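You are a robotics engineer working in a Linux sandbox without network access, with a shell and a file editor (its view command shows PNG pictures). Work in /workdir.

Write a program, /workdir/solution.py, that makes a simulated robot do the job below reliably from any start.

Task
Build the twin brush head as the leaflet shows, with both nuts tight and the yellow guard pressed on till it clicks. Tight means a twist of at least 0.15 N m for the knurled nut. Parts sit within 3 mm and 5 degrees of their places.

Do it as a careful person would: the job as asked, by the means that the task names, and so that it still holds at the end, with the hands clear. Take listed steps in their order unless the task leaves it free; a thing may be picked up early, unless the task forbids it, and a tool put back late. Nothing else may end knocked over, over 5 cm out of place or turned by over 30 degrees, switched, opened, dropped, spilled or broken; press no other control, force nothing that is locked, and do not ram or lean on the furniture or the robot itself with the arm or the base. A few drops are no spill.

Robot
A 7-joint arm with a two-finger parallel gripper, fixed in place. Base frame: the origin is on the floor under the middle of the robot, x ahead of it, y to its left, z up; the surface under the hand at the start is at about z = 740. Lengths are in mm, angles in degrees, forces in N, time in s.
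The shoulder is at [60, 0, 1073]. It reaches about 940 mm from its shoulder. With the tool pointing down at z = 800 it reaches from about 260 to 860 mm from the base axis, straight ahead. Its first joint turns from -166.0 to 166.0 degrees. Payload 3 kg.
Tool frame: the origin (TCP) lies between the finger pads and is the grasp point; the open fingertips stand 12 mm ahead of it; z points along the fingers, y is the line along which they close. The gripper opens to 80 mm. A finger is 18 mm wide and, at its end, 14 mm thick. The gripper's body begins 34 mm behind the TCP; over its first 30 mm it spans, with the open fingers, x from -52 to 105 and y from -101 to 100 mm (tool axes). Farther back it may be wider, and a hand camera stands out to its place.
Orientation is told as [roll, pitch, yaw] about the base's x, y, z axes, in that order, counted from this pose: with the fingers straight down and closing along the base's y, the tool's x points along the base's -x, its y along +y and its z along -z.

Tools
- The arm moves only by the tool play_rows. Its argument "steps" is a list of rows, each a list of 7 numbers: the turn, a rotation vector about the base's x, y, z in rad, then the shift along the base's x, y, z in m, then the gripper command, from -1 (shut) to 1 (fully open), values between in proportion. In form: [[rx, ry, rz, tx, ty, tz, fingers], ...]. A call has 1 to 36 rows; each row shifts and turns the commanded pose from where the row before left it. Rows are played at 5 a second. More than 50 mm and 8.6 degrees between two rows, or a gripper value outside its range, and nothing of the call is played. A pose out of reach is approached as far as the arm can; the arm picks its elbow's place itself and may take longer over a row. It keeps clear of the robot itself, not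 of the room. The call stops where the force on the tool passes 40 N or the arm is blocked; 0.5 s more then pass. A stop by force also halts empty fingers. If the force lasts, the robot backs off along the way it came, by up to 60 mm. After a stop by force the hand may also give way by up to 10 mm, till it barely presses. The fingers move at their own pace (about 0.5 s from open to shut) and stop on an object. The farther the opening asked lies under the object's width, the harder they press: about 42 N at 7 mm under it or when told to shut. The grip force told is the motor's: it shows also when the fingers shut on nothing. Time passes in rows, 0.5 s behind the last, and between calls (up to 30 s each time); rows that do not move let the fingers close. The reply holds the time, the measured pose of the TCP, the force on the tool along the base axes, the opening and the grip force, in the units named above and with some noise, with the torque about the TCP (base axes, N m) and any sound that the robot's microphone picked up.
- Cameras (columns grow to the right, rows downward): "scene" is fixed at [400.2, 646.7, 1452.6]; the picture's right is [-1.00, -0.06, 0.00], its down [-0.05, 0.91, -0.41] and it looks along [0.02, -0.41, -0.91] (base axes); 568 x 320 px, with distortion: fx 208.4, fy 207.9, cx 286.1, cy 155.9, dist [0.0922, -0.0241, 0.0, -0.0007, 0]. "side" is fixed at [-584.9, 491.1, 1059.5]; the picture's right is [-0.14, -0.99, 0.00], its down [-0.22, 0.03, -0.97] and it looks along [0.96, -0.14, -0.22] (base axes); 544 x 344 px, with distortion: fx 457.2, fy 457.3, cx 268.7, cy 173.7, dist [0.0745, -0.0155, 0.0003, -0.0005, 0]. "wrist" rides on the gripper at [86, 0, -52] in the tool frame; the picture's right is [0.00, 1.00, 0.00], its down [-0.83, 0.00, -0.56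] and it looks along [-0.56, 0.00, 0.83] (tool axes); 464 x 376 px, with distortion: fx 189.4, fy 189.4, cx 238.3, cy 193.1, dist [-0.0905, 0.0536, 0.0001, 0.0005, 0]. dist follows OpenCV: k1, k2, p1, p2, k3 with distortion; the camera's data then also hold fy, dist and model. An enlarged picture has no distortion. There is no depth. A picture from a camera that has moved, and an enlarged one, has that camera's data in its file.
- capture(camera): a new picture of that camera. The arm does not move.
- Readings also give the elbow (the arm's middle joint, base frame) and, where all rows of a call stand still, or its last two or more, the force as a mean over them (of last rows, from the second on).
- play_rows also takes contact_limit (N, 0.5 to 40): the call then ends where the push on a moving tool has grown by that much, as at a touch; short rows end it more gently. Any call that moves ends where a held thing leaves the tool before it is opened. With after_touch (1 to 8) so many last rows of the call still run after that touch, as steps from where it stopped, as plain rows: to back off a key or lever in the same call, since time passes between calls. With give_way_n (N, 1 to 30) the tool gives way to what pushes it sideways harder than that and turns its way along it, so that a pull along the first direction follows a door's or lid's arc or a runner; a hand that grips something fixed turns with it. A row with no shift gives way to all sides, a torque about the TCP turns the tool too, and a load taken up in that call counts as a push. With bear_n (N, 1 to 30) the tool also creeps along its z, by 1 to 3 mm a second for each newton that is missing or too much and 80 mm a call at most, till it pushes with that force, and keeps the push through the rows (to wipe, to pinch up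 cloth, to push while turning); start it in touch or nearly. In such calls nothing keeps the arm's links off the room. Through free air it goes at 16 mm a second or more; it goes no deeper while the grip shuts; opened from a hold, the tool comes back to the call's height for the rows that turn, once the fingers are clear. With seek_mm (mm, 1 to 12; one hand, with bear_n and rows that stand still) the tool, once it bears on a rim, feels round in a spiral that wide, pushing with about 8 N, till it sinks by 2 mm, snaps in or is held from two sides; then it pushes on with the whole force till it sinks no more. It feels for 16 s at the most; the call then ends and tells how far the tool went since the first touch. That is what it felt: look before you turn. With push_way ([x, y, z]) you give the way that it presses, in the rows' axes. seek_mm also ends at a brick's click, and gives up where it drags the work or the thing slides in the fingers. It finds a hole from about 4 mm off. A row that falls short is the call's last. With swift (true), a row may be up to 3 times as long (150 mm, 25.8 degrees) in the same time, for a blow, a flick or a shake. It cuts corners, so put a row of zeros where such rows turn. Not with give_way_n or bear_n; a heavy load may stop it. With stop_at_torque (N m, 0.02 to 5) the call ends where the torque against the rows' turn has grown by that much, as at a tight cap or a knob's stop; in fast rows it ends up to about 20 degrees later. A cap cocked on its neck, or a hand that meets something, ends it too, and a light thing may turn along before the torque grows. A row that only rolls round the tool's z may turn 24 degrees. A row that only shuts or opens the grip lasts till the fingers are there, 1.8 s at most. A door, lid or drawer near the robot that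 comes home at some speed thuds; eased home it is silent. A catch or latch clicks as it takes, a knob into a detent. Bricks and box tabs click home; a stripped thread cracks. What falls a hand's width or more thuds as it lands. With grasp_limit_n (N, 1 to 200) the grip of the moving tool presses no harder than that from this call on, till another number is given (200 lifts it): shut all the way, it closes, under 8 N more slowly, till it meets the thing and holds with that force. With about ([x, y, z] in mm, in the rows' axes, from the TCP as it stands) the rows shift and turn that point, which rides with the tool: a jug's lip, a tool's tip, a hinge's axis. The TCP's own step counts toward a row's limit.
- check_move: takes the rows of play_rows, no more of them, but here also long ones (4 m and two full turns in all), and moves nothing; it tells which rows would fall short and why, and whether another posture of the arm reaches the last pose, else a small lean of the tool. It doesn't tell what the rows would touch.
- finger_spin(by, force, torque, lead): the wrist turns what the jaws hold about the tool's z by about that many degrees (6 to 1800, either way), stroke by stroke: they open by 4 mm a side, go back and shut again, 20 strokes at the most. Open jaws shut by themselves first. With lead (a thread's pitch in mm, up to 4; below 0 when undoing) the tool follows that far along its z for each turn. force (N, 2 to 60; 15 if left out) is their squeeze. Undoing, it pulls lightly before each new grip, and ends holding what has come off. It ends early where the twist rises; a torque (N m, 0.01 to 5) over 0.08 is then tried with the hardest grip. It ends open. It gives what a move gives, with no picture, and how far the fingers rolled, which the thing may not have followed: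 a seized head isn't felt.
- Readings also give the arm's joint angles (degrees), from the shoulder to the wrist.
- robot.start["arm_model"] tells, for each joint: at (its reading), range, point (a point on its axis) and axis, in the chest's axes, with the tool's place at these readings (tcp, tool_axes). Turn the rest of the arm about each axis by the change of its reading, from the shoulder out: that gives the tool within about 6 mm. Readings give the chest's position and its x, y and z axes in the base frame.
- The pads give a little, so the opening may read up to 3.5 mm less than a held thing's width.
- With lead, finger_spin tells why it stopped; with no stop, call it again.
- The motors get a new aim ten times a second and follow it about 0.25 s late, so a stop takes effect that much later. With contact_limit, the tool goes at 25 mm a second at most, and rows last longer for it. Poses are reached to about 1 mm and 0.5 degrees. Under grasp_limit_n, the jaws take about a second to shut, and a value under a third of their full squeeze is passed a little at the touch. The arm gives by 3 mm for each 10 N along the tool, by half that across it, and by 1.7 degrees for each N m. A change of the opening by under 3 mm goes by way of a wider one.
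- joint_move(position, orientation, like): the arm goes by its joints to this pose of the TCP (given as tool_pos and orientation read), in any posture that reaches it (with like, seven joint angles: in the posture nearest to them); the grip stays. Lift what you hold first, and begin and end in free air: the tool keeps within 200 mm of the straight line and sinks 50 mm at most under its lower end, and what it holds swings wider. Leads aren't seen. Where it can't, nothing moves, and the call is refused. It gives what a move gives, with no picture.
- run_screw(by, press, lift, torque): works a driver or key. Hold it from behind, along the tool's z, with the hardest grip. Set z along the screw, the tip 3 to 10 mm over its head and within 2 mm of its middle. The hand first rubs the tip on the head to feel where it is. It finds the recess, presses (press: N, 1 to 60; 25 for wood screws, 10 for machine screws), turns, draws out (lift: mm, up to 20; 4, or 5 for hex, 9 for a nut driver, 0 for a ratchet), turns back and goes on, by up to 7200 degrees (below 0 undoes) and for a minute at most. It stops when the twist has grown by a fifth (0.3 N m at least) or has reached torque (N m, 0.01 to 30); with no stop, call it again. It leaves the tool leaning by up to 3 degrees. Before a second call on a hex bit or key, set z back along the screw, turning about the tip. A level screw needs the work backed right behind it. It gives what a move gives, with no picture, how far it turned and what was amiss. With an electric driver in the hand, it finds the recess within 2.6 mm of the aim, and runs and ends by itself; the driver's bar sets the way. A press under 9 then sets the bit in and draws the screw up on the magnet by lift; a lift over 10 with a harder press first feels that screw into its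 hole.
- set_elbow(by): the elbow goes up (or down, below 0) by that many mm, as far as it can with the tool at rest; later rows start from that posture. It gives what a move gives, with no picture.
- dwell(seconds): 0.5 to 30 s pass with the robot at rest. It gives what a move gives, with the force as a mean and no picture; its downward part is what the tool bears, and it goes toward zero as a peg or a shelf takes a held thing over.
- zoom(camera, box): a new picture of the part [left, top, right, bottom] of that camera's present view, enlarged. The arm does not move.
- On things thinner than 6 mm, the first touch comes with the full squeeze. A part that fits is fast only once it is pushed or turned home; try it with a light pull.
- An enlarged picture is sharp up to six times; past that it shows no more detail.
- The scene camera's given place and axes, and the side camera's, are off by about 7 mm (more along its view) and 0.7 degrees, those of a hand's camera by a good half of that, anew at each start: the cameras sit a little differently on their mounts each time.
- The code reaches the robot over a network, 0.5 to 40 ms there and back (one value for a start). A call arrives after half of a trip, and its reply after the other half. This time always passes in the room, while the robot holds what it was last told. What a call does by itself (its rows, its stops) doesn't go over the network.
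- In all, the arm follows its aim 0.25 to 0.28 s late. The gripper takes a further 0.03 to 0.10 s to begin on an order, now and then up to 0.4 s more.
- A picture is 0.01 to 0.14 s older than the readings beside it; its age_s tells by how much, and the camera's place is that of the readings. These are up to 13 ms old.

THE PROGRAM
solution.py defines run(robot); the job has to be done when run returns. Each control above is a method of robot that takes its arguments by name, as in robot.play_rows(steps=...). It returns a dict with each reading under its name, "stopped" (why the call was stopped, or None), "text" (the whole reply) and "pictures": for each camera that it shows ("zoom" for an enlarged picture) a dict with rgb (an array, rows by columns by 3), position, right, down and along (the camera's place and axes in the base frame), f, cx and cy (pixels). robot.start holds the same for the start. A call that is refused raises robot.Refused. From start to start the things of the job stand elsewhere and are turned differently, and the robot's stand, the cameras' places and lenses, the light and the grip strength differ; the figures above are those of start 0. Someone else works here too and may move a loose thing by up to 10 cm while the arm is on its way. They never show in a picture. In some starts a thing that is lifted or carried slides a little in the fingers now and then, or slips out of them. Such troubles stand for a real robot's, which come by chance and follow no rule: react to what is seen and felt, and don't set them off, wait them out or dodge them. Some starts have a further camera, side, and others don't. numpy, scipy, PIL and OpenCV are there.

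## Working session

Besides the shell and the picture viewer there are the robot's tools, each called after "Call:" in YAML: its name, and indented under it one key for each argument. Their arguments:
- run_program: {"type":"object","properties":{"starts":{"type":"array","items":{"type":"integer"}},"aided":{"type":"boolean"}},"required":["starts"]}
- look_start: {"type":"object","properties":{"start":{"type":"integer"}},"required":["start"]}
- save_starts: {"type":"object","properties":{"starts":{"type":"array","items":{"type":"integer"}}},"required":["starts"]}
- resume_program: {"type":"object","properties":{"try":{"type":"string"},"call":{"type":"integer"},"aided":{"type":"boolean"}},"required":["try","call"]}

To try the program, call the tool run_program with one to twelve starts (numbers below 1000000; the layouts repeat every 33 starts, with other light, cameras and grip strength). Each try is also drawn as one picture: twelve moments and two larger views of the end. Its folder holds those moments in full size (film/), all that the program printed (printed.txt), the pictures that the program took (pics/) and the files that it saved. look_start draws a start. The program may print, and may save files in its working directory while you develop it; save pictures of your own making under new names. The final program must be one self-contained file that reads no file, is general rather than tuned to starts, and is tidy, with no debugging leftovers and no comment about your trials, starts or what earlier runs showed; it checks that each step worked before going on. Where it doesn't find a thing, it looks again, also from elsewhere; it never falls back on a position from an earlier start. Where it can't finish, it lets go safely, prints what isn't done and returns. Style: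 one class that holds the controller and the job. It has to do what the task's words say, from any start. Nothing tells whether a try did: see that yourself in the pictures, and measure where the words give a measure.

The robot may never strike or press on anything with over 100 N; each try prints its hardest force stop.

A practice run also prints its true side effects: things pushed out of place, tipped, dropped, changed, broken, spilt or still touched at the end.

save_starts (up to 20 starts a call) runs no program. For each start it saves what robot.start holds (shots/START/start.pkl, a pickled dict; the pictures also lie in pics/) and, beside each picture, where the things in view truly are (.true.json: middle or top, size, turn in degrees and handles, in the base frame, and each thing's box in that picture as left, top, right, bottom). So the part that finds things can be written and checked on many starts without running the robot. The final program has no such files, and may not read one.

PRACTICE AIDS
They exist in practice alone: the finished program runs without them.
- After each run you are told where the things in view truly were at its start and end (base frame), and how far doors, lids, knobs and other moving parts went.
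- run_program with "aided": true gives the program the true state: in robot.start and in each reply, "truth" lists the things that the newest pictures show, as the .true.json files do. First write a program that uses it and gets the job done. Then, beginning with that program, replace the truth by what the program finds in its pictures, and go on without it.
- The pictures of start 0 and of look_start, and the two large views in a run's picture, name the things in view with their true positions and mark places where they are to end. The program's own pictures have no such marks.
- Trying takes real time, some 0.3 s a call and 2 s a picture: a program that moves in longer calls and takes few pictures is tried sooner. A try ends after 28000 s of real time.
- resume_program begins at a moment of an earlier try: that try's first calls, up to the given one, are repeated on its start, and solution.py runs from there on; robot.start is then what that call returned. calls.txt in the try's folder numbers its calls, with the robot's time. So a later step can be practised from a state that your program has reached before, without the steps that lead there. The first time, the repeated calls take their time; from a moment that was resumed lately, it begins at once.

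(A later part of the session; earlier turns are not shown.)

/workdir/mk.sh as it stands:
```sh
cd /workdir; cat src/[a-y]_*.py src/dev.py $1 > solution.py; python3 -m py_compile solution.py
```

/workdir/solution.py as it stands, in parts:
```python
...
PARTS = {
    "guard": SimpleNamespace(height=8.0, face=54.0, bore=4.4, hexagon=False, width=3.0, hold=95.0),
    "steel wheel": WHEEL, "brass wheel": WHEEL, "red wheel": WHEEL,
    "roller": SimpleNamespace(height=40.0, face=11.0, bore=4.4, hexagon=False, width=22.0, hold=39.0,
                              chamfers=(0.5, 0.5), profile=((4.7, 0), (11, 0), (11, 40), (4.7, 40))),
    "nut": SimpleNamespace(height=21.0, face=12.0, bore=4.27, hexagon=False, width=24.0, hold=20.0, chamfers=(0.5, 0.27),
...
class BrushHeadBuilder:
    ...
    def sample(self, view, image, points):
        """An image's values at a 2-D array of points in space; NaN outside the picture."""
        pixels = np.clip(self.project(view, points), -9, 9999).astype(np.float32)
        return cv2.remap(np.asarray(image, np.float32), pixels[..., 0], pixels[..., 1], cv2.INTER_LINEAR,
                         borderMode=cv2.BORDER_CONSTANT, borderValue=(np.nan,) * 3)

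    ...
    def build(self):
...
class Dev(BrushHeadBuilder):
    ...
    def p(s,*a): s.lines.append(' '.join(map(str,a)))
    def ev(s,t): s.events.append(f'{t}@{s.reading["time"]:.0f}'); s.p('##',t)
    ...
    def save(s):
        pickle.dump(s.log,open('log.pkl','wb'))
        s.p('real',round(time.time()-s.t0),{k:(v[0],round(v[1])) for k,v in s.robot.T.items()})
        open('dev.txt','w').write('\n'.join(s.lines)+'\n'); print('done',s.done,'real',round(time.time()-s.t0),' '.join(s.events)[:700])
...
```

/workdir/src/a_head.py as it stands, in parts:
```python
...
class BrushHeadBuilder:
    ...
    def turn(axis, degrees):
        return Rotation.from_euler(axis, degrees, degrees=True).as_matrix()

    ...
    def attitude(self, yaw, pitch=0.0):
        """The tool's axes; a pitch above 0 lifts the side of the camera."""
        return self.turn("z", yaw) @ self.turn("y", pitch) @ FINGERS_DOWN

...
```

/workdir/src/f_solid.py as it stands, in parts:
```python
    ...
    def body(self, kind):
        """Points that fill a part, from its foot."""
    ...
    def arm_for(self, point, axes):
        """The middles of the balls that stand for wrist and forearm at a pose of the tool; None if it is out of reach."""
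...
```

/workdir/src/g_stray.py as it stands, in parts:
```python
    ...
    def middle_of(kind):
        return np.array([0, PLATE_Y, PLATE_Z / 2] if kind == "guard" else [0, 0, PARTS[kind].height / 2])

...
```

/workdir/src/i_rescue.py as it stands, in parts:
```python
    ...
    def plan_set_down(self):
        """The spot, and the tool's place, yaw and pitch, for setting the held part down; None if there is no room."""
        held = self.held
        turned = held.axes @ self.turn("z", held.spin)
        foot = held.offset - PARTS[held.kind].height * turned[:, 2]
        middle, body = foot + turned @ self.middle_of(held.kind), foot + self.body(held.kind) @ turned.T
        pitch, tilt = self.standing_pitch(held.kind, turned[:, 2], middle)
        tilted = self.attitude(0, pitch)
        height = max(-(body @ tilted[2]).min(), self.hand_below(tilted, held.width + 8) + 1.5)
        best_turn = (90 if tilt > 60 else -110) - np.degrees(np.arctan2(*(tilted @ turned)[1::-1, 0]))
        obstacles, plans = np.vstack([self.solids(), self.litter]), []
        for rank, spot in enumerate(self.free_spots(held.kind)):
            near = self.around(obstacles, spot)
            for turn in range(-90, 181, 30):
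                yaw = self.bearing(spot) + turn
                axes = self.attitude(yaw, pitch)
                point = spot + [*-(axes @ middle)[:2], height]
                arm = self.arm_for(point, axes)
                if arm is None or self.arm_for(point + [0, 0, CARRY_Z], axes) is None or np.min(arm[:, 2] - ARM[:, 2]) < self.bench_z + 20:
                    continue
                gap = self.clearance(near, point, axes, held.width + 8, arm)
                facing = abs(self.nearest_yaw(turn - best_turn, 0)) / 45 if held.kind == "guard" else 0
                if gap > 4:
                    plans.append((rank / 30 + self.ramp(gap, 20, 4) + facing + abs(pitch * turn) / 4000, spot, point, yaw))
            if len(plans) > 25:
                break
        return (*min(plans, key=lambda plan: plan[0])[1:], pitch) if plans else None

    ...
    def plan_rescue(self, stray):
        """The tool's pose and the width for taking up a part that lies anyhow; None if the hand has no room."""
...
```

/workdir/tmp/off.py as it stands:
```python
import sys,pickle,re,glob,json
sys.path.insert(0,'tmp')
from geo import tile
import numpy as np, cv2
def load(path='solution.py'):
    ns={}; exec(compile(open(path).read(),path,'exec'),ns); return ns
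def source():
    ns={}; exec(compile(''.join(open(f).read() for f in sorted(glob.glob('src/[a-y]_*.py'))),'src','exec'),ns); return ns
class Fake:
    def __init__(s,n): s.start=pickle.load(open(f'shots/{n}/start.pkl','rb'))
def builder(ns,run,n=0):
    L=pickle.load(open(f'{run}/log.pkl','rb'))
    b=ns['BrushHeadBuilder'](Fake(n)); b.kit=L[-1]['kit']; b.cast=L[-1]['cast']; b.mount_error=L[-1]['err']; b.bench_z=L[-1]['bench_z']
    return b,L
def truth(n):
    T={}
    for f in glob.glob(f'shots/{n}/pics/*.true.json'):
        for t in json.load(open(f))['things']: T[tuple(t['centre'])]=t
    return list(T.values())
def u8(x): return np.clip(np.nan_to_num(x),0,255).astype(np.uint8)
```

```bash
cd /workdir && cat > tmp/a7.py <<'E'
exec(open('tmp/a3.py').read().split("for run in")[0])
b,L=builder(ns,'runs/016_start9',9)
b.solids=lambda: np.zeros((0,3))
b.litter=np.array([[0,0,0.]])
for r in (400,500,600,700):
    row=[]
    for yaw in np.arange(0,360,22.5):
        A=b.turn('xyz',[90,0,yaw]); body=(b.body('guard')-b.middle_of('guard'))@A.T
        s=NS(kind='guard',middle=np.array([60+r,0,b.bench_z-body[:,2].min()+1.5]),axes=A)
        plan=b.plan_rescue(s)
        row.append('  -' if plan is None else f'{np.degrees(np.arcsin(plan[1][2,0])):3.0f}')
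    print(r,' '.join(row))
for r in (350,450,550,650,750):
  print(r,[(t,[p for p in range(-30,66,6) if b.arm_for(np.array([60+r,0,760.]),b.attitude(t,p)) is not None][::-1][:1]) for t in range(-90,200,30)])
E
python3 tmp/a7.py
```

```text
400  48  48  48  48  42  48  48  48  48  48   0  -0   0   0   0  48
500  48  48  42   0   0  -0  42  48  48  48   0  -0   0   0   0  48
600  48  42   0   0   0  -0   0  42  48  48   0  -0   0   0   0  48
700  48  -0   0   0   0  -0   0   0  48  48  42  -0   0   0  42  48
350 [(-90, [60]), (-60, [60]), (-30, [60]), (0, [60]), (30, [60]), (60, [60]), (90, [60]), (120, [18]), (150, [12]), (180, [12])]
450 [(-90, [60]), (-60, [60]), (-30, [60]), (0, [60]), (30, [60]), (60, [60]), (90, [60]), (120, [18]), (150, [18]), (180, [18])]
550 [(-90, [60]), (-60, [60]), (-30, [60]), (0, [60]), (30, [60]), (60, [60]), (90, [60]), (120, [36]), (150, [24]), (180, [24])]
650 [(-90, [60]), (-60, [60]), (-30, [42]), (0, [36]), (30, [42]), (60, [60]), (90, [60]), (120, [42]), (150, [30]), (180, [30])]
750 [(-90, [54]), (-60, [18]), (-30, [12]), (0, [12]), (30, [12]), (60, [18]), (90, [54]), (120, [48]), (150, [42]), (180, [42])]
```

```bash
cd /workdir && sed -i 's/best_turn = (90 if tilt > 60 else -110)/best_turn = (180 if tilt > 60 else -110)/' src/i_rescue.py && cat > tmp/drops.py <<'E'
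import random
SEED=1; COUNT=3
class Drop(Dev):
    inject=None; stage=None
    def __init__(s,robot):
        super().__init__(robot)
        s.rnd=random.Random(int(np.abs(np.array(robot.start['pictures']['scene']['position'])*[1,7,13]).sum()*10)+SEED)
        s.plan=set(s.rnd.sample(range(12),COUNT-1)+[s.rnd.choice([12,13,14,15,16,16])])
    def fit(s,place):
        if len(s.fitted) in s.plan:
            r=s.rnd.random()
            s.inject=('carry',-s.rnd.choice([1,2,3,4])) if r<.35 else ('rise',s.rnd.uniform(.2,.9)) if r<.7 else ('carry',s.rnd.uniform(0,.6))
        super().fit(place)
    def play(s,rows,**o):
        if s.inject is not None and s.held is not None and s.inject[0]==s.stage:
            k=s.inject[1]; k=max(0,len(rows)+k) if k<0 else min(len(rows)-1,int(k*len(rows)))
            w=(PARTS[s.held.kind].width+14)/40-1
            rows=[list(r) for r in rows]
            for r in rows[k:]: r[6]=w
            s.ev(f'DROP:{s.held.kind[:3]}'); s.p(s.inject); s.grip=w; s.inject=None
        return super().play(rows,**o)
    def rise(s,rest=0):
        s.stage='rise'; super().rise(rest); s.stage=None
    def carry(s,*a):
        s.stage='carry'; r=super().carry(*a); s.stage=None; return r
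def run(robot):
    b=Drop(robot)
    try: b.build()
    finally: b.save()
E
sh mk.sh tmp/drops.py; python3 - <<'E'
import re
src=open('/workdir/solution.py').read()
import ast
t=ast.parse(src)
cls=[n for n in t.body if isinstance(n,ast.ClassDef)][0]
defs={f.name for f in cls.body if isinstance(f,ast.FunctionDef)}
used=set(); stored=set()
for n in ast.walk(cls):
    if isinstance(n,ast.Attribute) and isinstance(n.value,ast.Name) and n.value.id=='self':
        (stored if isinstance(n.ctx,ast.Store) else used).add(n.attr)
print('undefined',used-defs-stored); print('unused',(defs|stored)-used)
top={x.id for n in t.body if isinstance(n,ast.Assign) for x in ast.walk(n.targets[0]) if isinstance(x,ast.Name)}
names={n.id for n in ast.walk(t) if isinstance(n,ast.Name) and isinstance(n.ctx,ast.Load)}
print('unused const',top-names,'undefined const',{n for n in names if n.isupper()}-top)
E
```

```text
undefined set()
unused {'__init__', 'build'}
unused const set() undefined const {'A'}
```

Call:
run_program:
  starts: [1,2,3,5,7,8,10,11]

```text
start 1: the program ran to its end; ended at 1548 s after 670 calls; force stops 0; side effects: none; picture: runs/018_start1/film.png
truly, at the start (base frame, mm): steel wire wheel middle [285.0, 608.0, 747.0], turned -125.0 degrees; spacer collar middle [433.0, 270.0, 747.0], turned 170.0 degrees; steel wire wheel middle [133.0, 617.0, 747.0], turned -97.0 degrees; spacer collar middle [559.0, 524.0, 747.0], turned -17.0 degrees; brass wire wheel middle [221.0, 459.0, 747.0], turned 122.0 degrees; spacer collar middle [460.0, 152.0, 747.0], turned 120.0 degrees; brass wire wheel middle [278.0, 777.0, 747.0], turned -168.0 degrees; spacer collar middle [525.0, 329.0, 747.0], turned -76.0 degrees; red nylon wheel middle [110.0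, 487.0, 747.0], turned 132.0 degrees; spacer collar middle [544.0, 66.0, 747.0], turned -33.0 degrees; red nylon wheel middle [227.0, 676.0, 747.0], turned 72.0 degrees; spacer collar middle [805.0, 437.0, 747.0], turned -112.0 degrees; guide roller middle [562.0, 236.0, 760.0], turned 111.0 degrees; guide roller middle [535.0, 272.0, 760.0], turned 55.0 degrees; knurled nut middle [505.0, 112.0, 750.0], turned -73.0 degrees; knurled nut middle [337.0, 314.0, 750.0], turned 19.0 degrees
truly, at the end (base frame, mm): steel wire wheel middle [399.0, 455.0, 790.0], turned -105.0 degrees; spacer collar middle [434.0, 421.0, 818.0], turned -105.0 degrees; steel wire wheel middle [434.0, 421.0, 804.0], turned -105.0 degrees; spacer collar middle [399.0, 455.0, 804.0], turned 16.0 degrees; brass wire wheel middle [400.0, 455.0, 818.0], turned 135.0 degrees; spacer collar middle [399.0, 456.0, 832.0], turned 135.0 degrees; brass wire wheel middle [434.0, 421.0, 832.0], turned -105.0 degrees; spacer collar middle [435.0, 421.0, 790.0], turned -46.0 degrees; red nylon wheel middle [434.0, 421.0, 860.0], turned 135.0 degrees; spacer collar middle [435.0, 421.0, 846.0], turned 15.0 degrees; red nylon wheel middle [400.0, 455.0, 846.0], turned 76.0 degrees; spacer collar middle [400.0, 455.0, 860.0], turned 135.0 degrees; guide roller middle [392.0, 389.0, 800.0], turned 86.0 degrees; guide roller middle [368.0, 413.0, 800.0], turned -14.0 degrees; knurled nut middle [434.0, 421.0, 878.0], turned 5.0 degrees; knurled nut middle [400.0, 456.0, 878.0], turned 71.0 degrees
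done 17 real 2922 ex:-@96 ex:col@115 noplan@115 rescue:gua@115 setdown:gua@136 ex:gua@159 rescue:col@159 setdown:col@195 ex:col@226 ex:bra@242 DROP:ste@339 heard:thud@341 survey@383 ex:ste@421 ex:bra@551 rescue:bra@551 setdown:bra@572 ex:bra@600 DROP:red@647 nograsp:red@651 survey@688 ex:red@723 DROP:gua@1315 survey@1354 ex:gua@1384 rescue:gua@1384 setdown:gua@1411 ex:gua@1443 rescue:gua@1443 setdown:gua@1473 ex:gua@1502 heard:snap@1541

start 2: the program ran to its end; ended at 3780 s after 1745 calls; force stops 2, the hardest at 40 N; side effects: none; picture: runs/018_start2/film.png
truly, at the start (base frame, mm): steel wire wheel middle [74.0, 516.0, 747.0], turned -40.0 degrees; spacer collar middle [641.0, 416.0, 747.0], turned 10.0 degrees; steel wire wheel middle [447.0, 594.0, 747.0], turned -72.0 degrees; spacer collar middle [208.0, 418.0, 747.0], turned -87.0 degrees; brass wire wheel middle [182.0, 495.0, 747.0], turned -163.0 degrees; spacer collar middle [580.0, 220.0, 747.0], turned 139.0 degrees; brass wire wheel middle [233.0, 737.0, 747.0], turned 11.0 degrees; spacer collar middle [533.0, 113.0, 747.0], turned 22.0 degrees; red nylon wheel middle [102.0, 743.0, 747.0], turned 124.0 degrees; spacer collar middle [345.0, 274.0, 747.0], turned -20.0 degrees; red nylon wheel middle [190.0, 635.0, 747.0], turned -160.0 degrees; spacer collar middle [299.0, 353.0, 747.0], turned 106.0 degrees; guide roller middle [575.0, 479.0, 760.0], turned -126.0 degrees; guide roller middle [359.0, 190.0, 760.0], turned -92.0 degrees; knurled nut middle [697.0, 393.0, 750.0], turned -179.0 degrees; knurled nut middle [501.0, 161.0, 750.0], turned 27.0 degrees
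truly, at the end (base frame, mm): steel wire wheel middle [325.0, 526.0, 790.0], turned -43.0 degrees; spacer collar middle [325.0, 526.0, 832.0], turned 17.0 degrees; steel wire wheel middle [360.0, 492.0, 804.0], turned 77.0 degrees; spacer collar middle [325.0, 526.0, 804.0], turned -43.0 degrees; brass wire wheel middle [325.0, 526.0, 818.0], turned -163.0 degrees; spacer collar middle [361.0, 492.0, 846.0], turned -103.0 degrees; brass wire wheel middle [361.0, 492.0, 832.0], turned 17.0 degrees; spacer collar middle [325.0, 526.0, 860.0], turned 77.0 degrees; red nylon wheel middle [361.0, 492.0, 860.0], turned 137.0 degrees; spacer collar middle [360.0, 492.0, 818.0], turned 77.0 degrees; red nylon wheel middle [325.0, 526.0, 846.0], turned -163.0 degrees; spacer collar middle [360.0, 492.0, 790.0], turned -163.0 degrees; guide roller middle [575.0, 479.0, 760.0], turned -126.0 degrees; guide roller middle [359.0, 190.0, 760.0], turned -92.0 degrees; knurled nut middle [325.0, 526.0, 878.0], turned -120.0 degrees; knurled nut middle [106.0, 551.0, 752.0], turned -5.0 degrees
Stopped: the left nut could not be fitted. Not done: the left nut, the right nut, the left roller, the right roller, the guard.
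done 12 real 5707 DROP:ste@100 survey@144 ex:ste@178 nograsp:ste@197 survey@235 ex:ste@271 rescue:ste@271 ex:ste@307 rescue:ste@307 survey@442 ex:ste@478 rescue:ste@478 setdown:ste@497 ex:ste@525 DROP:col@627 heard:thud@629 nograsp:col@632 survey@669 ex:col@700 survey@1092 ex:nut@1126 rescue:nut@1126 STOP: the held thing left the tool;@1149 slid:nut@1173 setdown:nut@1216 ex:nut@1242 rescue:nut@1242 setdown:nut@1265 ex:nut@1295 rescue:nut@1295 setdown:nut@1320 ex:nut@1351 rescue:nut@1351 setdown:nut@1375 ex:nut@1404 rescue:nut@1404 setdown:nut@1427 ex:nut@1456 rescue:nut@1456 setdown:nut@1479 ex:nut@1509 survey@1551 ex:nut@1583 rescue:nut@1583 setdown:nut@1607 ex:nut@1639 rescue:nut@1639 setdown:nut@1664 ex:nu

start 3: the program ran to its end; ended at 2008 s after 934 calls; force stops 0; side effects: none; picture: runs/018_start3/film.png
truly, at the start (base frame, mm): steel wire wheel middle [179.0, 551.0, 747.0], turned 159.0 degrees; spacer collar middle [363.0, 283.0, 747.0], turned -7.0 degrees; steel wire wheel middle [73.0, 477.0, 747.0], turned 102.0 degrees; spacer collar middle [317.0, 318.0, 747.0], turned 132.0 degrees; brass wire wheel middle [212.0, 404.0, 747.0], turned 125.0 degrees; spacer collar middle [744.0, 432.0, 747.0], turned 140.0 degrees; brass wire wheel middle [86.0, 631.0, 747.0], turned -58.0 degrees; spacer collar middle [373.0, 331.0, 747.0], turned 57.0 degrees; red nylon wheel middle [99.0, 349.0, 747.0], turned -118.0 degrees; spacer collar middle [424.0, 309.0, 747.0], turned 116.0 degrees; red nylon wheel middle [341.0, 658.0, 747.0], turned -163.0 degrees; spacer collar middle [478.0, 623.0, 747.0], turned -125.0 degrees; guide roller middle [427.0, 599.0, 760.0], turned -119.0 degrees; guide roller middle [553.0, 599.0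, 760.0], turned 71.0 degrees; knurled nut middle [633.0, 658.0, 750.0], turned 168.0 degrees; knurled nut middle [438.0, 359.0, 750.0], turned -44.0 degrees
truly, at the end (base frame, mm): steel wire wheel middle [360.0, 505.0, 790.0], turned 0.0 degrees; spacer collar middle [361.0, 505.0, 832.0], turned 58.0 degrees; steel wire wheel middle [409.0, 505.0, 804.0], turned 180.0 degrees; spacer collar middle [360.0, 505.0, 804.0], turned -120.0 degrees; brass wire wheel middle [360.0, 505.0, 818.0], turned 180.0 degrees; spacer collar middle [410.0, 505.0, 846.0], turned 60.0 degrees; brass wire wheel middle [410.0, 505.0, 832.0], turned 0.0 degrees; spacer collar middle [410.0, 505.0, 790.0], turned 120.0 degrees; red nylon wheel middle [99.0, 349.0, 747.0], turned -118.0 degrees; spacer collar middle [410.0, 505.0, 818.0], turned -121.0 degrees; red nylon wheel middle [360.0, 505.0, 846.0], turned -120.0 degrees; spacer collar middle [419.0, 529.0, 787.0], turned -173.0 degrees; guide roller middle [427.0, 599.0, 760.0], turned -119.0 degrees; guide roller middle [553.0, 599.0, 760.0], turned 71.0 degrees; knurled nut middle [641.0, 683.0, 750.0], turned -113.0 degrees; knurled nut middle [438.0, 359.0, 750.0], turned -44.0 degrees
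Stopped: the collar of layer 6 on the left could not be fitted. Not done: the collar of layer 6 on the left, the red wheel of layer 6 on the right, the left nut, the right nut, the left roller, the right roller, the guard.
done 10 real 3262 ex:col@91 rescue:col@91 setdown:col@116 ex:col@145 ex:nut@170 noplan@170 rescue:gua@170 setdown:gua@191 ex:gua@222 noplan@222 ex:-@252 DROP:ste@275 heard:thud@278 survey@320 ex:ste@356 ex:nut@381 noplan@381 ex:-@404 DROP:col@468 heard:thud@470 survey@513 ex:nut@542 noplan@542 ex:col@564 noplan@564 ex:-@606 ex:-@630 survey@946 ex:nut@977 noplan@977 ex:-@1001 ex:-@1027 ex:-@1052 survey@1097 ex:nut@1126 rescue:nut@1126 ex:-@1168 survey@1213 ex:-@1248 ex:-@1264 ex:-@1287 ex:-@1313 ex:-@1339 ex:-@1364 survey@1406 ex:-@1437 ex:-@1460 survey@1508 ex:-@1537 ex:-@1562 survey@1606 ex:-@1634 ex:-@1656 ex:-@1681 ex:-@1705 survey@1748 ex:-@1774 ex:-@1796 ex:-@1824 survey@1862 ex:-@1888 ex:-@1910 ex:-@193

start 5: the program ran to its end; ended at 3651 s after 1703 calls; force stops 1, the hardest at 42 N; side effects: none; picture: runs/018_start5/film.png
truly, at the start (base frame, mm): steel wire wheel middle [653.0, 319.0, 747.0], turned -77.0 degrees; spacer collar middle [752.0, 193.0, 747.0], turned 134.0 degrees; steel wire wheel middle [456.0, 332.0, 747.0], turned 127.0 degrees; spacer collar middle [441.0, 220.0, 747.0], turned 158.0 degrees; brass wire wheel middle [469.0, 430.0, 747.0], turned -59.0 degrees; spacer collar middle [429.0, -134.0, 747.0], turned -110.0 degrees; brass wire wheel middle [637.0, 456.0, 747.0], turned -121.0 degrees; spacer collar middle [587.0, -121.0, 747.0], turned -111.0 degrees; red nylon wheel middle [565.0, 278.0, 747.0], turned -177.0 degrees; spacer collar middle [492.0, -216.0, 747.0],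 turned 86.0 degrees; red nylon wheel middle [437.0, 130.0, 747.0], turned 63.0 degrees; spacer collar middle [504.0, 45.0, 747.0], turned -5.0 degrees; guide roller middle [453.0, -35.0, 760.0], turned -145.0 degrees; guide roller middle [527.0, -46.0, 760.0], turned -122.0 degrees; knurled nut middle [662.0, -162.0, 750.0], turned 168.0 degrees; knurled nut middle [743.0, -115.0, 750.0], turned 151.0 degrees
truly, at the end (base frame, mm): steel wire wheel middle [603.0, 94.0, 804.0], turned 34.0 degrees; spacer collar middle [602.0, 94.0, 846.0], turned -28.0 degrees; steel wire wheel middle [601.0, 143.0, 790.0], turned 153.0 degrees; spacer collar middle [601.0, 143.0, 804.0], turned 153.0 degrees; brass wire wheel middle [602.0, 94.0, 832.0], turned 93.0 degrees; spacer collar middle [600.0, 143.0, 832.0], turned -28.0 degrees; brass wire wheel middle [601.0, 142.0, 818.0], turned -87.0 degrees; spacer collar middle [603.0, 94.0, 818.0], turned -28.0 degrees; red nylon wheel middle [602.0, 94.0, 860.0], turned -28.0 degrees; spacer collar middle [600.0, 143.0, 860.0], turned 152.0 degrees; red nylon wheel middle [600.0, 143.0, 846.0], turned 92.0 degrees; spacer collar middle [602.0, 94.0, 790.0], turned 31.0 degrees; guide roller middle [453.0, -35.0, 760.0], turned -145.0 degrees; guide roller middle [527.0, -46.0, 760.0], turned -122.0 degrees; knurled nut middle [551.0, 339.0, 750.0], turned 4.0 degrees; knurled nut middle [600.0, 143.0, 878.0], turned -156.0 degrees
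Stopped: the left nut could not be fitted. Not done: the left nut, the right nut, the left roller, the right roller, the guard.
done 12 real 5475 nograsp:ste@93 survey@127 ex:ste@164 nograsp:col@237 survey@276 ex:col@314 rescue:col@314 setdown:col@339 ex:col@367 DROP:col@499 heard:thud@500 survey@542 ex:-@576 ex:-@598 DROP:bra@644 heard:thud@646 survey@689 ex:col@724 ex:bra@748 rescue:bra@748 setdown:bra@774 ex:bra@802 survey@1158 ex:nut@1194 rescue:nut@1194 STOP: the held thing left the tool;@1215 setdown:nut@1264 ex:nut@1290 rescue:nut@1290 setdown:nut@1315 ex:nut@1344 rescue:nut@1344 setdown:nut@1367 ex:nut@1398 rescue:nut@1398 setdown:nut@1422 ex:nut@1452 rescue:nut@1452 setdown:nut@1475 ex:nut@1507 rescue:nut@1507 setdown:nut@1530 ex:nut@1560 survey@1602 ex:nut@1635 rescue:nut@1635 setdown:nut@1656 ex:nut@1688 rescue:nut@1688 set

start 7: the program ran to its end; ended at 1483 s after 638 calls; force stops 0; side effects: none; picture: runs/018_start7/film.png
truly, at the start (base frame, mm): steel wire wheel middle [600.0, -9.0, 747.0], turned 51.0 degrees; spacer collar middle [629.0, -413.0, 747.0], turned 82.0 degrees; steel wire wheel middle [582.0, -121.0, 747.0], turned 48.0 degrees; spacer collar middle [320.0, -414.0, 747.0], turned 101.0 degrees; brass wire wheel middle [697.0, -51.0, 747.0], turned -116.0 degrees; spacer collar middle [465.0, -549.0, 747.0], turned 166.0 degrees; brass wire wheel middle [813.0, -204.0, 747.0], turned 133.0 degrees; spacer collar middle [182.0, -433.0, 747.0], turned 55.0 degrees; red nylon wheel middle [478.0, -189.0, 747.0], turned -110.0 degrees; spacer collar middle [499.0, -488.0, 747.0], turned -91.0 degrees; red nylon wheel middle [668.0, -267.0, 747.0], turned 37.0 degrees; spacer collar middle [284.0,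 -331.0, 747.0], turned -18.0 degrees; guide roller middle [313.0, -510.0, 760.0], turned -69.0 degrees; guide roller middle [343.0, -314.0, 760.0], turned 120.0 degrees; knurled nut middle [233.0, -584.0, 750.0], turned 3.0 degrees; knurled nut middle [385.0, -440.0, 750.0], turned -35.0 degrees
truly, at the end (base frame, mm): steel wire wheel middle [492.0, -364.0, 804.0], turned 45.0 degrees; spacer collar middle [491.0, -364.0, 846.0], turned -75.0 degrees; steel wire wheel middle [526.0, -329.0, 790.0], turned 45.0 degrees; spacer collar middle [526.0, -329.0, 804.0], turned 165.0 degrees; brass wire wheel middle [491.0, -364.0, 832.0], turned -135.0 degrees; spacer collar middle [492.0, -364.0, 818.0], turned -135.0 degrees; brass wire wheel middle [526.0, -329.0, 818.0], turned 165.0 degrees; spacer collar middle [526.0, -330.0, 860.0], turned 105.0 degrees; red nylon wheel middle [527.0, -329.0, 846.0], turned -15.0 degrees; spacer collar middle [492.0, -364.0, 790.0], turned -16.0 degrees; red nylon wheel middle [491.0, -364.0, 860.0], turned 105.0 degrees; spacer collar middle [526.0, -330.0, 832.0], turned 45.0 degrees; guide roller middle [460.0, -322.0, 800.0], turned -95.0 degrees; guide roller middle [484.0, -298.0, 800.0], turned 78.0 degrees; knurled nut middle [492.0, -364.0, 878.0], turned 127.0 degrees; knurled nut middle [526.0, -329.0, 878.0], turned -1.0 degrees
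done 17 real 2827 nograsp:col@123 survey@158 ex:col@193 rescue:col@193 ex:col@233 rescue:col@233 setdown:col@255 ex:col@285 DROP:col@334 heard:thud@336 survey@380 ex:col@416 DROP:bra@492 heard:thud@494 survey@536 ex:bra@570 rescue:bra@570 setdown:bra@592 ex:bra@619 DROP:gua@1364 nograsp:gua@1368 survey@1406 ex:gua@1436 heard:snap@1476

start 8: the program ran to its end; ended at 4023 s after 1910 calls; force stops 0; side effects: none; picture: runs/018_start8/film.png
truly, at the start (base frame, mm): steel wire wheel middle [272.0, 821.0, 747.0], turned 91.0 degrees; spacer collar middle [184.0, 498.0, 747.0], turned 89.0 degrees; steel wire wheel middle [350.0, 346.0, 747.0], turned -61.0 degrees; spacer collar middle [588.0, 347.0, 747.0], turned 14.0 degrees; brass wire wheel middle [94.0, 700.0, 747.0], turned -138.0 degrees; spacer collar middle [626.0, 453.0, 747.0], turned -81.0 degrees; brass wire wheel middle [180.0, 621.0, 747.0], turned -132.0 degrees; spacer collar middle [538.0, 206.0, 747.0], turned -124.0 degrees; red nylon wheel middle [129.0, 814.0, 747.0], turned 136.0 degrees; spacer collar middle [500.0, 453.0, 747.0], turned -141.0 degrees; red nylon wheel middle [378.0, 716.0, 747.0], turned -100.0 degrees; spacer collar middle [318.0, 441.0, 747.0], turned 40.0 degrees; guide roller middle [467.0, 390.0, 760.0], turned 141.0 degrees; guide roller middle [551.0, 441.0, 760.0], turned -92.0 degrees; knurled nut middle [412.0, 214.0, 750.0], turned 39.0 degrees; knurled nut middle [507.0, 308.0, 750.0], turned -154.0 degrees
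truly, at the end (base frame, mm): steel wire wheel middle [363.0, 563.0, 804.0], turned -45.0 degrees; spacer collar middle [329.0, 598.0, 804.0], turned 135.0 degrees; steel wire wheel middle [329.0, 597.0, 790.0], turned 15.0 degrees; spacer collar middle [364.0, 562.0, 846.0], turned 75.0 degrees; brass wire wheel middle [364.0, 562.0, 832.0], turned -105.0 degrees; spacer collar middle [329.0, 597.0, 832.0], turned -106.0 degrees; brass wire wheel middle [330.0, 597.0, 818.0], turned -105.0 degrees; spacer collar middle [330.0, 597.0, 860.0], turned 135.0 degrees; red nylon wheel middle [215.0, 737.0, 747.0], turned 170.0 degrees; spacer collar middle [364.0, 563.0, 818.0], turned -45.0 degrees; red nylon wheel middle [329.0, 597.0, 846.0], turned -165.0 degrees; spacer collar middle [364.0, 563.0, 790.0], turned 75.0 degrees; guide roller middle [467.0, 390.0, 760.0], turned 141.0 degrees; guide roller middle [551.0, 441.0, 760.0], turned -92.0 degrees; knurled nut middle [133.0, 537.0, 750.0], turned -42.0 degrees; knurled nut middle [329.0, 597.0, 878.0], turned -98.0 degrees
Stopped: the left nut could not be fitted. Not done: the left nut, the right nut, the left roller, the right roller, the guard.
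done 12 real 6076 ex:ste@92 rescue:ste@92 setdown:ste@112 ex:ste@142 ex:-@164 ex:red@179 rescue:red@179 setdown:red@201 ex:red@227 DROP:col@515 heard:thud@518 survey@558 ex:col@591 ex:rol@614 DROP:red@660 heard:thud@662 survey@883 ex:-@918 ex:-@945 slid:nut@981 setdown:nut@1020 ex:nut@1046 rescue:nut@1046 setdown:nut@1070 ex:nut@1099 rescue:nut@1099 setdown:nut@1120 ex:nut@1152 rescue:nut@1152 setdown:nut@1179 ex:nut@1207 rescue:nut@1207 setdown:nut@1229 ex:nut@1262 survey@1304 ex:-@1340 ex:rol@1368 ex:-@1394 ex:-@1420 slid:nut@1449 setdown:nut@1480 ex:nut@1507 rescue:nut@1507 setdown:nut@1531 ex:nut@1561 rescue:nut@1561 setdown:nut@1585 ex:nut@1616 rescue:nut@1616 setdown:nut@1640 ex:nut@1669 rescue:nut@1669

start 10: the program ran to its end; ended at 1433 s after 646 calls; force stops 0; side effects: none; picture: runs/018_start10/film.png
truly, at the start (base frame, mm): steel wire wheel middle [637.0, 109.0, 747.0], turned 156.0 degrees; spacer collar middle [326.0, -516.0, 747.0], turned 110.0 degrees; steel wire wheel middle [524.0, 101.0, 747.0], turned -68.0 degrees; spacer collar middle [402.0, -273.0, 747.0], turned 149.0 degrees; brass wire wheel middle [354.0, 66.0, 747.0], turned 6.0 degrees; spacer collar middle [457.0, -73.0, 747.0], turned -88.0 degrees; brass wire wheel middle [452.0, 201.0, 747.0], turned -76.0 degrees; spacer collar middle [314.0, -13.0, 747.0], turned -5.0 degrees; red nylon wheel middle [467.0, 5.0, 747.0], turned -180.0 degrees; spacer collar middle [648.0, -438.0, 747.0], turned -159.0 degrees; red nylon wheel middle [610.0, -23.0, 747.0], turned -26.0 degrees; spacer collar middle [620.0, -174.0, 747.0], turned -147.0 degrees; guide roller middle [601.0, -251.0, 760.0], turned 62.0 degrees; guide roller middle [585.0,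 -561.0, 760.0], turned 117.0 degrees; knurled nut middle [326.0, -453.0, 750.0], turned 150.0 degrees; knurled nut middle [480.0, -505.0, 750.0], turned 161.0 degrees
truly, at the end (base frame, mm): steel wire wheel middle [505.0, -209.0, 804.0], turned -150.0 degrees; spacer collar middle [505.0, -210.0, 846.0], turned -90.0 degrees; steel wire wheel middle [505.0, -160.0, 790.0], turned 30.0 degrees; spacer collar middle [505.0, -210.0, 818.0], turned -90.0 degrees; brass wire wheel middle [505.0, -161.0, 818.0], turned 30.0 degrees; spacer collar middle [505.0, -160.0, 804.0], turned 89.0 degrees; brass wire wheel middle [505.0, -210.0, 832.0], turned -30.0 degrees; spacer collar middle [505.0, -160.0, 860.0], turned 30.0 degrees; red nylon wheel middle [505.0, -209.0, 860.0], turned -150.0 degrees; spacer collar middle [505.0, -161.0, 832.0], turned -90.0 degrees; red nylon wheel middle [505.0, -161.0, 846.0], turned 30.0 degrees; guide roller middle [453.0, -168.0, 800.0], turned -84.0 degrees; guide roller middle [453.0, -202.0, 800.0], turned -170.0 degrees; knurled nut middle [505.0, -210.0, 878.0], turned -115.0 degrees; knurled nut middle [505.0, -161.0, 878.0], turned -94.0 degrees; yellow guard middle [540.0, -185.0, 828.0], turned -90.0 degrees
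done 17 real 2694 ex:col@98 rescue:col@98 setdown:col@121 ex:col@151 DROP:ste@170 heard:thud@172 survey@217 ex:ste@250 nograsp:col@449 survey@491 ex:col@524 DROP:red@598 nograsp:red@602 survey@637 ex:red@673 DROP:gua@1312 heard:thud@1314 nograsp:gua@1316 survey@1357 ex:gua@1388 heard:snap@1426

start 11: the program ran to its end; ended at 956 s after 511 calls; force stops 0; side effects: none; picture: runs/018_start11/film.png
truly, at the start (base frame, mm): steel wire wheel middle [766.0, 404.0, 747.0], turned -20.0 degrees; spacer collar middle [664.0, 340.0, 747.0], turned -108.0 degrees; steel wire wheel middle [509.0, 296.0, 747.0], turned -105.0 degrees; spacer collar middle [443.0, -170.0, 747.0], turned 12.0 degrees; brass wire wheel middle [615.0, 423.0, 747.0], turned -164.0 degrees; spacer collar middle [616.0, -129.0, 747.0], turned -156.0 degrees; brass wire wheel middle [787.0, 253.0, 747.0], turned 58.0 degrees; spacer collar middle [634.0, -187.0, 747.0], turned -65.0 degrees; red nylon wheel middle [616.0, 506.0, 747.0], turned -96.0 degrees; spacer collar middle [609.0, 283.0, 747.0], turned -29.0 degrees; red nylon wheel middle [488.0, 398.0, 747.0], turned -138.0 degrees; spacer collar middle [657.0, 29.0, 747.0], turned 116.0 degrees; guide roller middle [819.0, 125.0, 760.0], turned -5.0 degrees; guide roller middle [459.0, -58.0, 760.0], turned 37.0 degrees; knurled nut middle [553.0, -127.0, 750.0], turned -11.0 degrees; knurled nut middle [538.0, 65.0, 750.0], turned 156.0 degrees
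truly, at the end (base frame, mm): steel wire wheel middle [471.0, -254.0, 747.0], turned 90.0 degrees; spacer collar middle [664.0, 340.0, 747.0], turned -108.0 degrees; steel wire wheel middle [655.0, 190.0, 790.0], turned -90.0 degrees; spacer collar middle [443.0, -170.0, 747.0], turned 12.0 degrees; brass wire wheel middle [615.0, 423.0, 747.0], turned -164.0 degrees; spacer collar middle [616.0, -129.0, 747.0], turned -156.0 degrees; brass wire wheel middle [787.0, 253.0, 747.0], turned 58.0 degrees; spacer collar middle [634.0, -187.0, 747.0], turned -65.0 degrees; red nylon wheel middle [616.0, 506.0, 747.0], turned -96.0 degrees; spacer collar middle [609.0, 283.0, 747.0], turned -29.0 degrees; red nylon wheel middle [488.0, 398.0, 747.0], turned -138.0 degrees; spacer collar middle [657.0, 29.0, 747.0], turned 116.0 degrees; guide roller middle [819.0, 125.0, 760.0], turned -5.0 degrees; guide roller middle [459.0, -58.0, 760.0], turned 37.0 degrees; knurled nut middle [553.0, -127.0, 750.0], turned -11.0 degrees; knurled nut middle [538.0, 65.0, 750.0], turned 156.0 degrees
Stopped: the collar of layer 1 on the right could not be fitted. Not done: the collar of layer 1 on the right, the collar of layer 2 on the left, the steel wheel of layer 2 on the right, the brass wheel of layer 3 on the left, the collar of layer 3 on the right, the collar of layer 4 on the left, the brass wheel of layer 4 on the right, the red wheel of layer 5 on the left, the collar of layer 5 on the right, the collar of layer 6 on the left, the red wheel of layer 6 on the right, the left nut, the right nut, the left roller, the right roller, the guard.
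done 1 real 1601 ex:ste@93 rescue:ste@93 setdown:ste@113 ex:ste@145 nograsp:col@194 survey@226 ex:col@263 nograsp:col@286 survey@320 ex:col@358 nograsp:col@381 survey@415 ex:col@452 nograsp:col@476 survey@509 ex:col@542 nograsp:col@565 survey@602 ex:col@638 nograsp:col@662 survey@695 ex:col@730 nograsp:col@752 survey@787 ex:col@818 ex:-@840 ex:rol@862 nograsp:col@883 survey@917 ex:col@952
```

```bash
cd /workdir; sed -n 1,45p runs/018_start11/dev.txt | cut -c1-230; echo; grep -n -A32 "== the left nut" runs/018_start2/dev.txt | cut -c1-230
```

```text
cal [654.9, 165.5, 269.9] 740.59 [1.8, 2.2, -1.9, -0.4, 0.1, 0.3] 0.77
survey#8 gu1.00 st1.00 br0.91 br0.65 re0.99 re0.73 ro0.95 ro0.93 nu1.00 nu1.00 co1.00 co1.00 co1.00 co0.98 co0.96 co0.89 missing ['steel wheel'] spots ['[-238.4, 108.5]', '[0.0, 0.0]'] 2
examine#23 [-238.4, 108.5] r 811 ['ste0.97'] cpu 1.9 -> ('steel wheel', '[-238.8, 110.1, 7.1]', 'up', [-0.02, 0.02, 1.0])
## ex:ste
  plan_rescue steel wheel ('[-238.3, 109.5, 14.0]', 'dir', [-0.06, 0.08, -0.99], 'line', [0.78, 0.62, 0.0], 57.0)
## rescue:ste
## setdown:ste
  plan_set_down ('[420.2, -182.3]', 'r', 484, 'z', '14.58', 'turn', 0, 'pitch', 8) gap 57.1
  release t 127.3 kit [420.4, -181.9, 14.4] o [0.1, 7.2, -31.6] F [0.5, -0.1, -0.5] gap 57.1 44.2 
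   foot 1.07 elbow J3 -138.9
  rescued t 130.4 kit [420.5, -180.6, 174.0] o [0.1, 7.2, -31.6] F [-0.8, 0.6, -0.4] gap 65.3 0.1 
examine#26 [420.2, -182.3] r 484 ['ste1.01'] cpu 2.5 -> ('steel wheel', '[419.3, -182.7, 6.5]', 'up', [0.01, -0.01, 1.0])
## ex:ste
== the steel wheel of layer 1 on the left
grasp steel wheel [507.8, 295.6, 0.0] r 537 turn 50 along 0.0 t 152.6
  fit#31 steel wheel bench q0.91 d [0.6, -1.2, 0.0] rot [0.0, 0.0, -8.9] gap 72.7
  fit#32 steel wheel hand q0.91 d [-0.0, 0.0, 0.3] rot [-0.1, 0.0, -8.6] gap 56.8
  release t 174.4 kit [-24.0, 0.5, 108.3] o [0.2, -0.1, 98.8] F [-2.5, 1.5, -0.2] gap 56.8 44.1 
   foot 92.53 elbow J3 -114.0
  fit#33 steel wheel seat q0.62 d [-0.6, -0.2, -0.1] rot [0.0, -0.0, 0.0] gap 64.3
== the collar of layer 1 on the right
grasp collar [607.8, 283.6, 0.0] r 617 turn -100 along 0.0 t 181.4
  fit#35 collar bench q0.97 d [0.6, 0.9, 0.0] rot [0.0, -0.0, -16.6] gap 39.7
  release t 191.0 kit [-112.5, -47.1, 142.7] o [-0.3, 1.1, -71.3] F [-0.3, 0.1, 0.5] gap 0.0 33.9 
   foot 0.05 elbow J3 -134.1
  GRASP FAILED t 193.7 kit [-113.3, -47.1, 174.3] o [-0.3, 1.1, -71.3] F [0.0, -0.3, 0.1] gap 32.0 0.0 
## nograsp:col
## survey
survey#36 gu1.00 nu1.00 co1.00 nu1.00 re1.00 co0.99 st0.99 co0.98 ro0.96 br0.92 ro0.90 co0.90 re0.72 co0.69 br0.67 missing ['collar'] spots ['[-118.1, -47.3]', '[0.0, 0.0]'] 2
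examine#51 [-118.1, -47.3] r 617 ['col1.16'] cpu 3.3 -> ('collar', '[-118.1, -45.8, 7.5]', 'up', [0.01, -0.01, 1.0])
## ex:col
grasp collar [609.3, 283.7, -3.9] r 618 turn -100 along 0.0 t 273.8
  fit#56 collar bench q0.97 d [-0.1, -0.0, 0.0] rot [-0.0, 0.0, -16.6] gap 39.8
  release t 283.5 kit [-113.5, -45.0, 144.5] o [-0.2, 1.4, -71.4] F [-0.6, 0.2, 0.1] gap 0.0 33.9 
   foot 0.02 elbow J3 -134.0
  GRASP FAILED t 286.1 kit [-114.7, -45.3, 174.2] o [-0.2, 1.4, -71.4] F [0.3, -0.2, 0.4] gap 32.1 0.0 
## nograsp:col
## survey
survey#57 gu0.99 re1.00 nu1.00 st1.00 nu0.99 co0.99 co0.98 co0.98 co0.95 ro0.94 co0.94 ro0.92 br0.85 re0.73 br0.62 missing ['collar'] spots ['[-118.1, -47.3]', '[0.0, 0.0]'] 2
examine#72 [-118.1, -47.3] r 617 ['col1.16'] cpu 3.5 -> ('collar', '[-118.0, -46.0, 7.1]', 'up', [-0.01, -0.02, 1.0])
## ex:col
grasp collar [609.3, 283.5, -0.7] r 618 turn -100 along 0.0 t 368.5
  fit#77 collar bench q0.98 d [-0.1, -0.0, 0.0] rot [0.0, -0.0, -16.9] gap 39.8
  release t 378.1 kit [-112.3, -45.7, 148.4] o [-0.1, 1.3, -71.7] F [0.2, -0.4, 0.7] gap 0.1 34.0 
   foot 0.04 elbow J3 -133.8

146:== the left nut
147-grasp nut [695.8, 392.2, 0.0] r 747 turn 45 along 0.0 t 870.0
148-  fit#164 nut bench q0.93 d [1.9, -1.1, 0.0] rot [-0.0, -0.0, -0.0] gap 39.8
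149-  fit#165 nut hand q0.78 d [-0.3, -0.1, -0.1] rot [0.0, 0.4, 0.0] gap 22.8
150-   stop t 888.0 kit [-24.7, -0.2, 156.3] o [0.1, -0.6, 134.6] F [-0.6, -0.8, 0.3] gap 22.8 36.8 STOP r 6: F changed by as much as was asked; th
151-  tighten t 888.0 kit [-24.7, -0.2, 156.3] o [0.1, -0.6, 134.6] F [-0.6, -0.8, 0.3] gap 22.8 36.8 STOP r 6: F changed by as much as was asked; th
152-   False 140.0 [94.9, 25.4, -33.1, 117.9, 22.0, 42.3, 90.4]
153-  release t 1051.2 kit [-24.0, -0.4, 149.5] o [0.0, 1.1, -42.6] F [0.2, 0.7, -0.2] gap 36.9 0.1 STOP it turns too hard, or the strokes slip, at about 0.29 N m
154-   foot 128.54 elbow J3 -33.1
155-## survey
156-survey#166 gu1.00 nu0.99 ro0.97 ro0.91 missing ['nut'] spots ['[0.0, 0.0]'] 1
157-examine#181 [0.0, 0.0] r 585 ['nut0.78'] cpu 7.6 -> ('nut', '[-24.6, -0.0, 137.8]', 'up', [0.0, -0.01, 1.0])
158-## ex:nut
159-  plan_rescue nut ('[-24.6, -0.1, 146.3]', 'dir', [0.0, 0.0, -1.0], 'line', [-0.53, -0.85, -0.01], 24.0)
160-## rescue:nut
161-   stop t 1149.4 kit [-26.2, -0.7, 188.6] o [-0.4, -0.4, 103.6] F [-0.5, 0.8, -0.3] gap 0.3 26.7 STOP r 2: the held thing left the tool; the commanded pose is now
162-## STOP: the held thing left the tool;
163-  RESCUE FAILED t 1149.4 kit [-26.2, -0.7, 188.6] o [-0.4, -0.4, 103.6] F [-0.5, 0.8, -0.3] gap 0.3 26.7 STOP r 2: the held thing left the tool; the commanded pose is now
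164-grasp nut [501.8, 160.2, 0.0] r 470 turn 45 along 0.0 t 1152.8
165-  fit#186 nut bench q0.93 d [0.9, 0.7, 0.0] rot [-0.0, -0.0, -0.0] gap 40.3
166-  fit#187 nut hand q0.85 d [-0.2, -0.0, 0.7] rot [0.1, -0.4, -0.0] gap 23.1
167-   stop t 1171.0 kit [-24.4, -0.1, 163.9] o [-0.1, 0.1, 135.0] F [-0.9, -1.3, 2.3] gap 23.2 37.2 STOP r 5: F changed by as much as was asked; th
168-  fit#188 nut hand q0.84 d [0.3, -0.0, 4.1] rot [-0.0, -0.2, -0.0] gap 23.2
169-## slid:nut
170-   stop t 1175.3 kit [-24.0, 0.4, 164.1] o [-0.2, 0.6, 135.0] F [-0.3, -0.2, 0.9] gap 23.2 36.8 STOP r 3: F changed by as much as was asked; th
171-  fit#189 nut hand q0.81 d [-0.8, 0.1, -0.2] rot [0.0, 0.2, -0.0] gap 23.2
172-   stop t 1179.7 kit [-22.8, 0.3, 163.9] o [-0.1, 0.2, 134.8] F [-0.8, 0.1, 1.2] gap 23.2 37.0 STOP r 3: F changed by as much as was asked; th
173-  fit#190 nut hand q0.78 d [0.0, -0.5, 0.2] rot [0.0, -0.1, -0.0] gap 23.2
174-   stop t 1184.1 kit [-24.5, 1.5, 164.0] o [-0.2, 0.5, 135.0] F [0.2, -2.3, 2.4] gap 23.2 37.0 STOP r 4: F changed by as much as was asked; th
175-  fit#191 nut hand q0.84 d [-0.2, 0.3, -0.1] rot [0.0, 0.0, -0.0] gap 23.2
176-   stop t 1188.5 kit [-24.5, -0.8, 163.9] o [0.3, 0.4, 135.0] F [1.0, -1.0, 1.0] gap 23.2 36.5 STOP r 3: F changed by as much as was asked; th
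177-  fit#192 nut hand q0.83 d [0.2, -0.1, 0.0] rot [0.0, -0.0, 0.0] gap 23.2
178-   stop t 1192.7 kit [-26.0, 1.8, 164.0] o [-0.1, 0.4, 135.2] F [-0.1, 0.2, 1.4] gap 23.2 36.8 STOP r 3: F changed by as much as was asked; th
```

```bash
cd /workdir && grep -h -A1 -E "^   (True|False) " runs/018_start*/dev.txt runs/015_start0/dev.txt | grep -v "^--" | sed 's/.*STOP//' | cut -c1-120 | head -40; grep -i "finger_spin" runs/018_start2/calls.txt | head -4 | cut -c1-300; python3 - <<'E'
import pickle,numpy as np
L=pickle.load(open('/workdir/runs/018_start11/log.pkl','rb'))
for i,l in enumerate(L[:40]):
    if i>6: print(i,l['tag'],np.round(l['reading']['tool_pos']).astype(int).tolist(),np.round(l['reading']['joint angles']).astype(int).tolist())
E
```

```text
   True 283.0 [73.4, 19.6, -20.2, 123.2, 11.0, 38.8, 55.4]
 the twist at the wrist rose to the torque asked for
   True 195.0 [51.2, 17.7, -2.9, 125.0, 2.0, 36.7, -27.6]
 the twist at the wrist rose to the torque asked for
   True 607.0 [-10.6, 6.0, -9.1, 141.9, 1.8, 33.1, -2.1]
 the twist at the wrist rose to the torque asked for
   True 286.0 [-9.4, 8.2, -15.5, 138.9, 4.1, 33.4, 35.8]
 the twist at the wrist rose to the torque asked for
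   False 140.0 [94.9, 25.4, -33.1, 117.9, 22.0, 42.3, 90.4]
 it turns too hard, or the strokes slip, at about 0.29 N m
   False 140.0 [46.8, 21.0, -32.7, 123.7, 18.1, 40.4, 83.7]
 it turns too hard, or the strokes slip, at about 0.27 N m
   True 204.0 [-24.3, 18.8, -11.0, 122.7, 5.8, 39.0, -27.2]
 the twist at the wrist rose to the torque asked for
   True 380.0 [-22.0, 19.1, -18.3, 123.4, 9.4, 39.6, -26.8]
 the twist at the wrist rose to the torque asked for
   False 194.0 [58.4, 31.5, 8.2, 101.8, -5.9, 48.3, -19.7]
 it turns too hard, or the strokes slip, at about 0.27 N m
   True 272.0 [79.7, 22.7, -17.4, 117.7, 10.9, 41.4, 51.8]
 the twist at the wrist rose to the torque asked for
   True 194.0 [55.8, 19.2, 2.3, 122.6, 0.6, 36.6, -28.4]
 the twist at the wrist rose to the torque asked for
516 953.6 s finger_spin
517 1016.2 s finger_spin
518 1051.2 s finger_spin
7  [642, 157, 934] [28, 16, -14, 123, 8, 32, -191]
8 survey [489, 548, 994] [68, 43, -26, 67, 17, 87, -8]
9 survey [500, 347, 996] [74, 18, -39, 109, 11, 71, -8]
10 survey [507, 131, 997] [65, -2, -49, 129, -1, 66, 1]
11 survey [508, -92, 996] [56, -6, -66, 131, -6, 66, 4]
12 survey [500, -305, 994] [26, 23, -66, 114, 21, 72, -16]
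13 survey [657, -298, 996] [7, 44, -49, 77, 30, 87, -16]
14 survey [663, -88, 995] [33, 32, -51, 96, 23, 78, -15]
15 survey [662, 128, 997] [48, 30, -43, 94, 19, 78, -12]
16 survey [659, 336, 995] [52, 43, -34, 71, 21, 86, -11]
17 survey [576, 471, 994] [68, 32, -32, 91, 20, 59, -12]
18 survey [630, 409, 996] [65, 29, -34, 98, 22, 47, -13]
19 survey [701, 281, 995] [55, 32, -38, 94, 24, 54, -14]
20 survey [748, 112, 995] [40, 38, -41, 84, 26, 69, -14]
21 survey [758, -76, 996] [27, 42, -46, 81, 30, 72, -16]
22 survey [712, -254, 997] [18, 39, -51, 90, 34, 62, -18]
23 examine [709, 416, 957] [57, 57, -44, 59, 37, 76, 69]
24 examine [731, 376, 954] [47, 53, -31, 60, 26, 73, -21]
25 examine [745, 350, 955] [37, 50, -18, 61, 14, 71, -109]
26 examine [486, -218, 956] [77, 8, -104, 140, 11, 43, 77]
27 examine [434, -240, 955] [96, 12, -128, 146, 14, 42, -22]
28 examine [457, -291, 956] [91, 0, -127, 137, 0, 43, -105]
29 examine [509, -268, 955] [90, -10, -120, 131, -12, 45, -181]
30  [526, 308, 936] [163, -19, -128, 124, -21, 46, 15]
31  [506, 294, 813] [153, -45, -122, 125, -59, 45, -11]
32  [656, 189, 903] [139, -55, -109, 106, -59, 66, -47]
33  [656, 188, 917] [138, -54, -108, 106, -58, 67, -47]
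34  [625, 294, 934] [160, -38, -126, 105, -36, 57, 22]
35  [608, 282, 916] [164, -32, -133, 111, -30, 51, 119]
36 survey [561, 436, 960] [164, -73, -92, 94, -73, 87, 78]
37 survey [538, 389, 996] [163, -72, -88, 90, -64, 103, 35]
38 survey [548, 178, 997] [128, -73, -81, 113, -62, 102, 43]
39 survey [550, -38, 996] [100, -76, -78, 118, -63, 103, 46]
```

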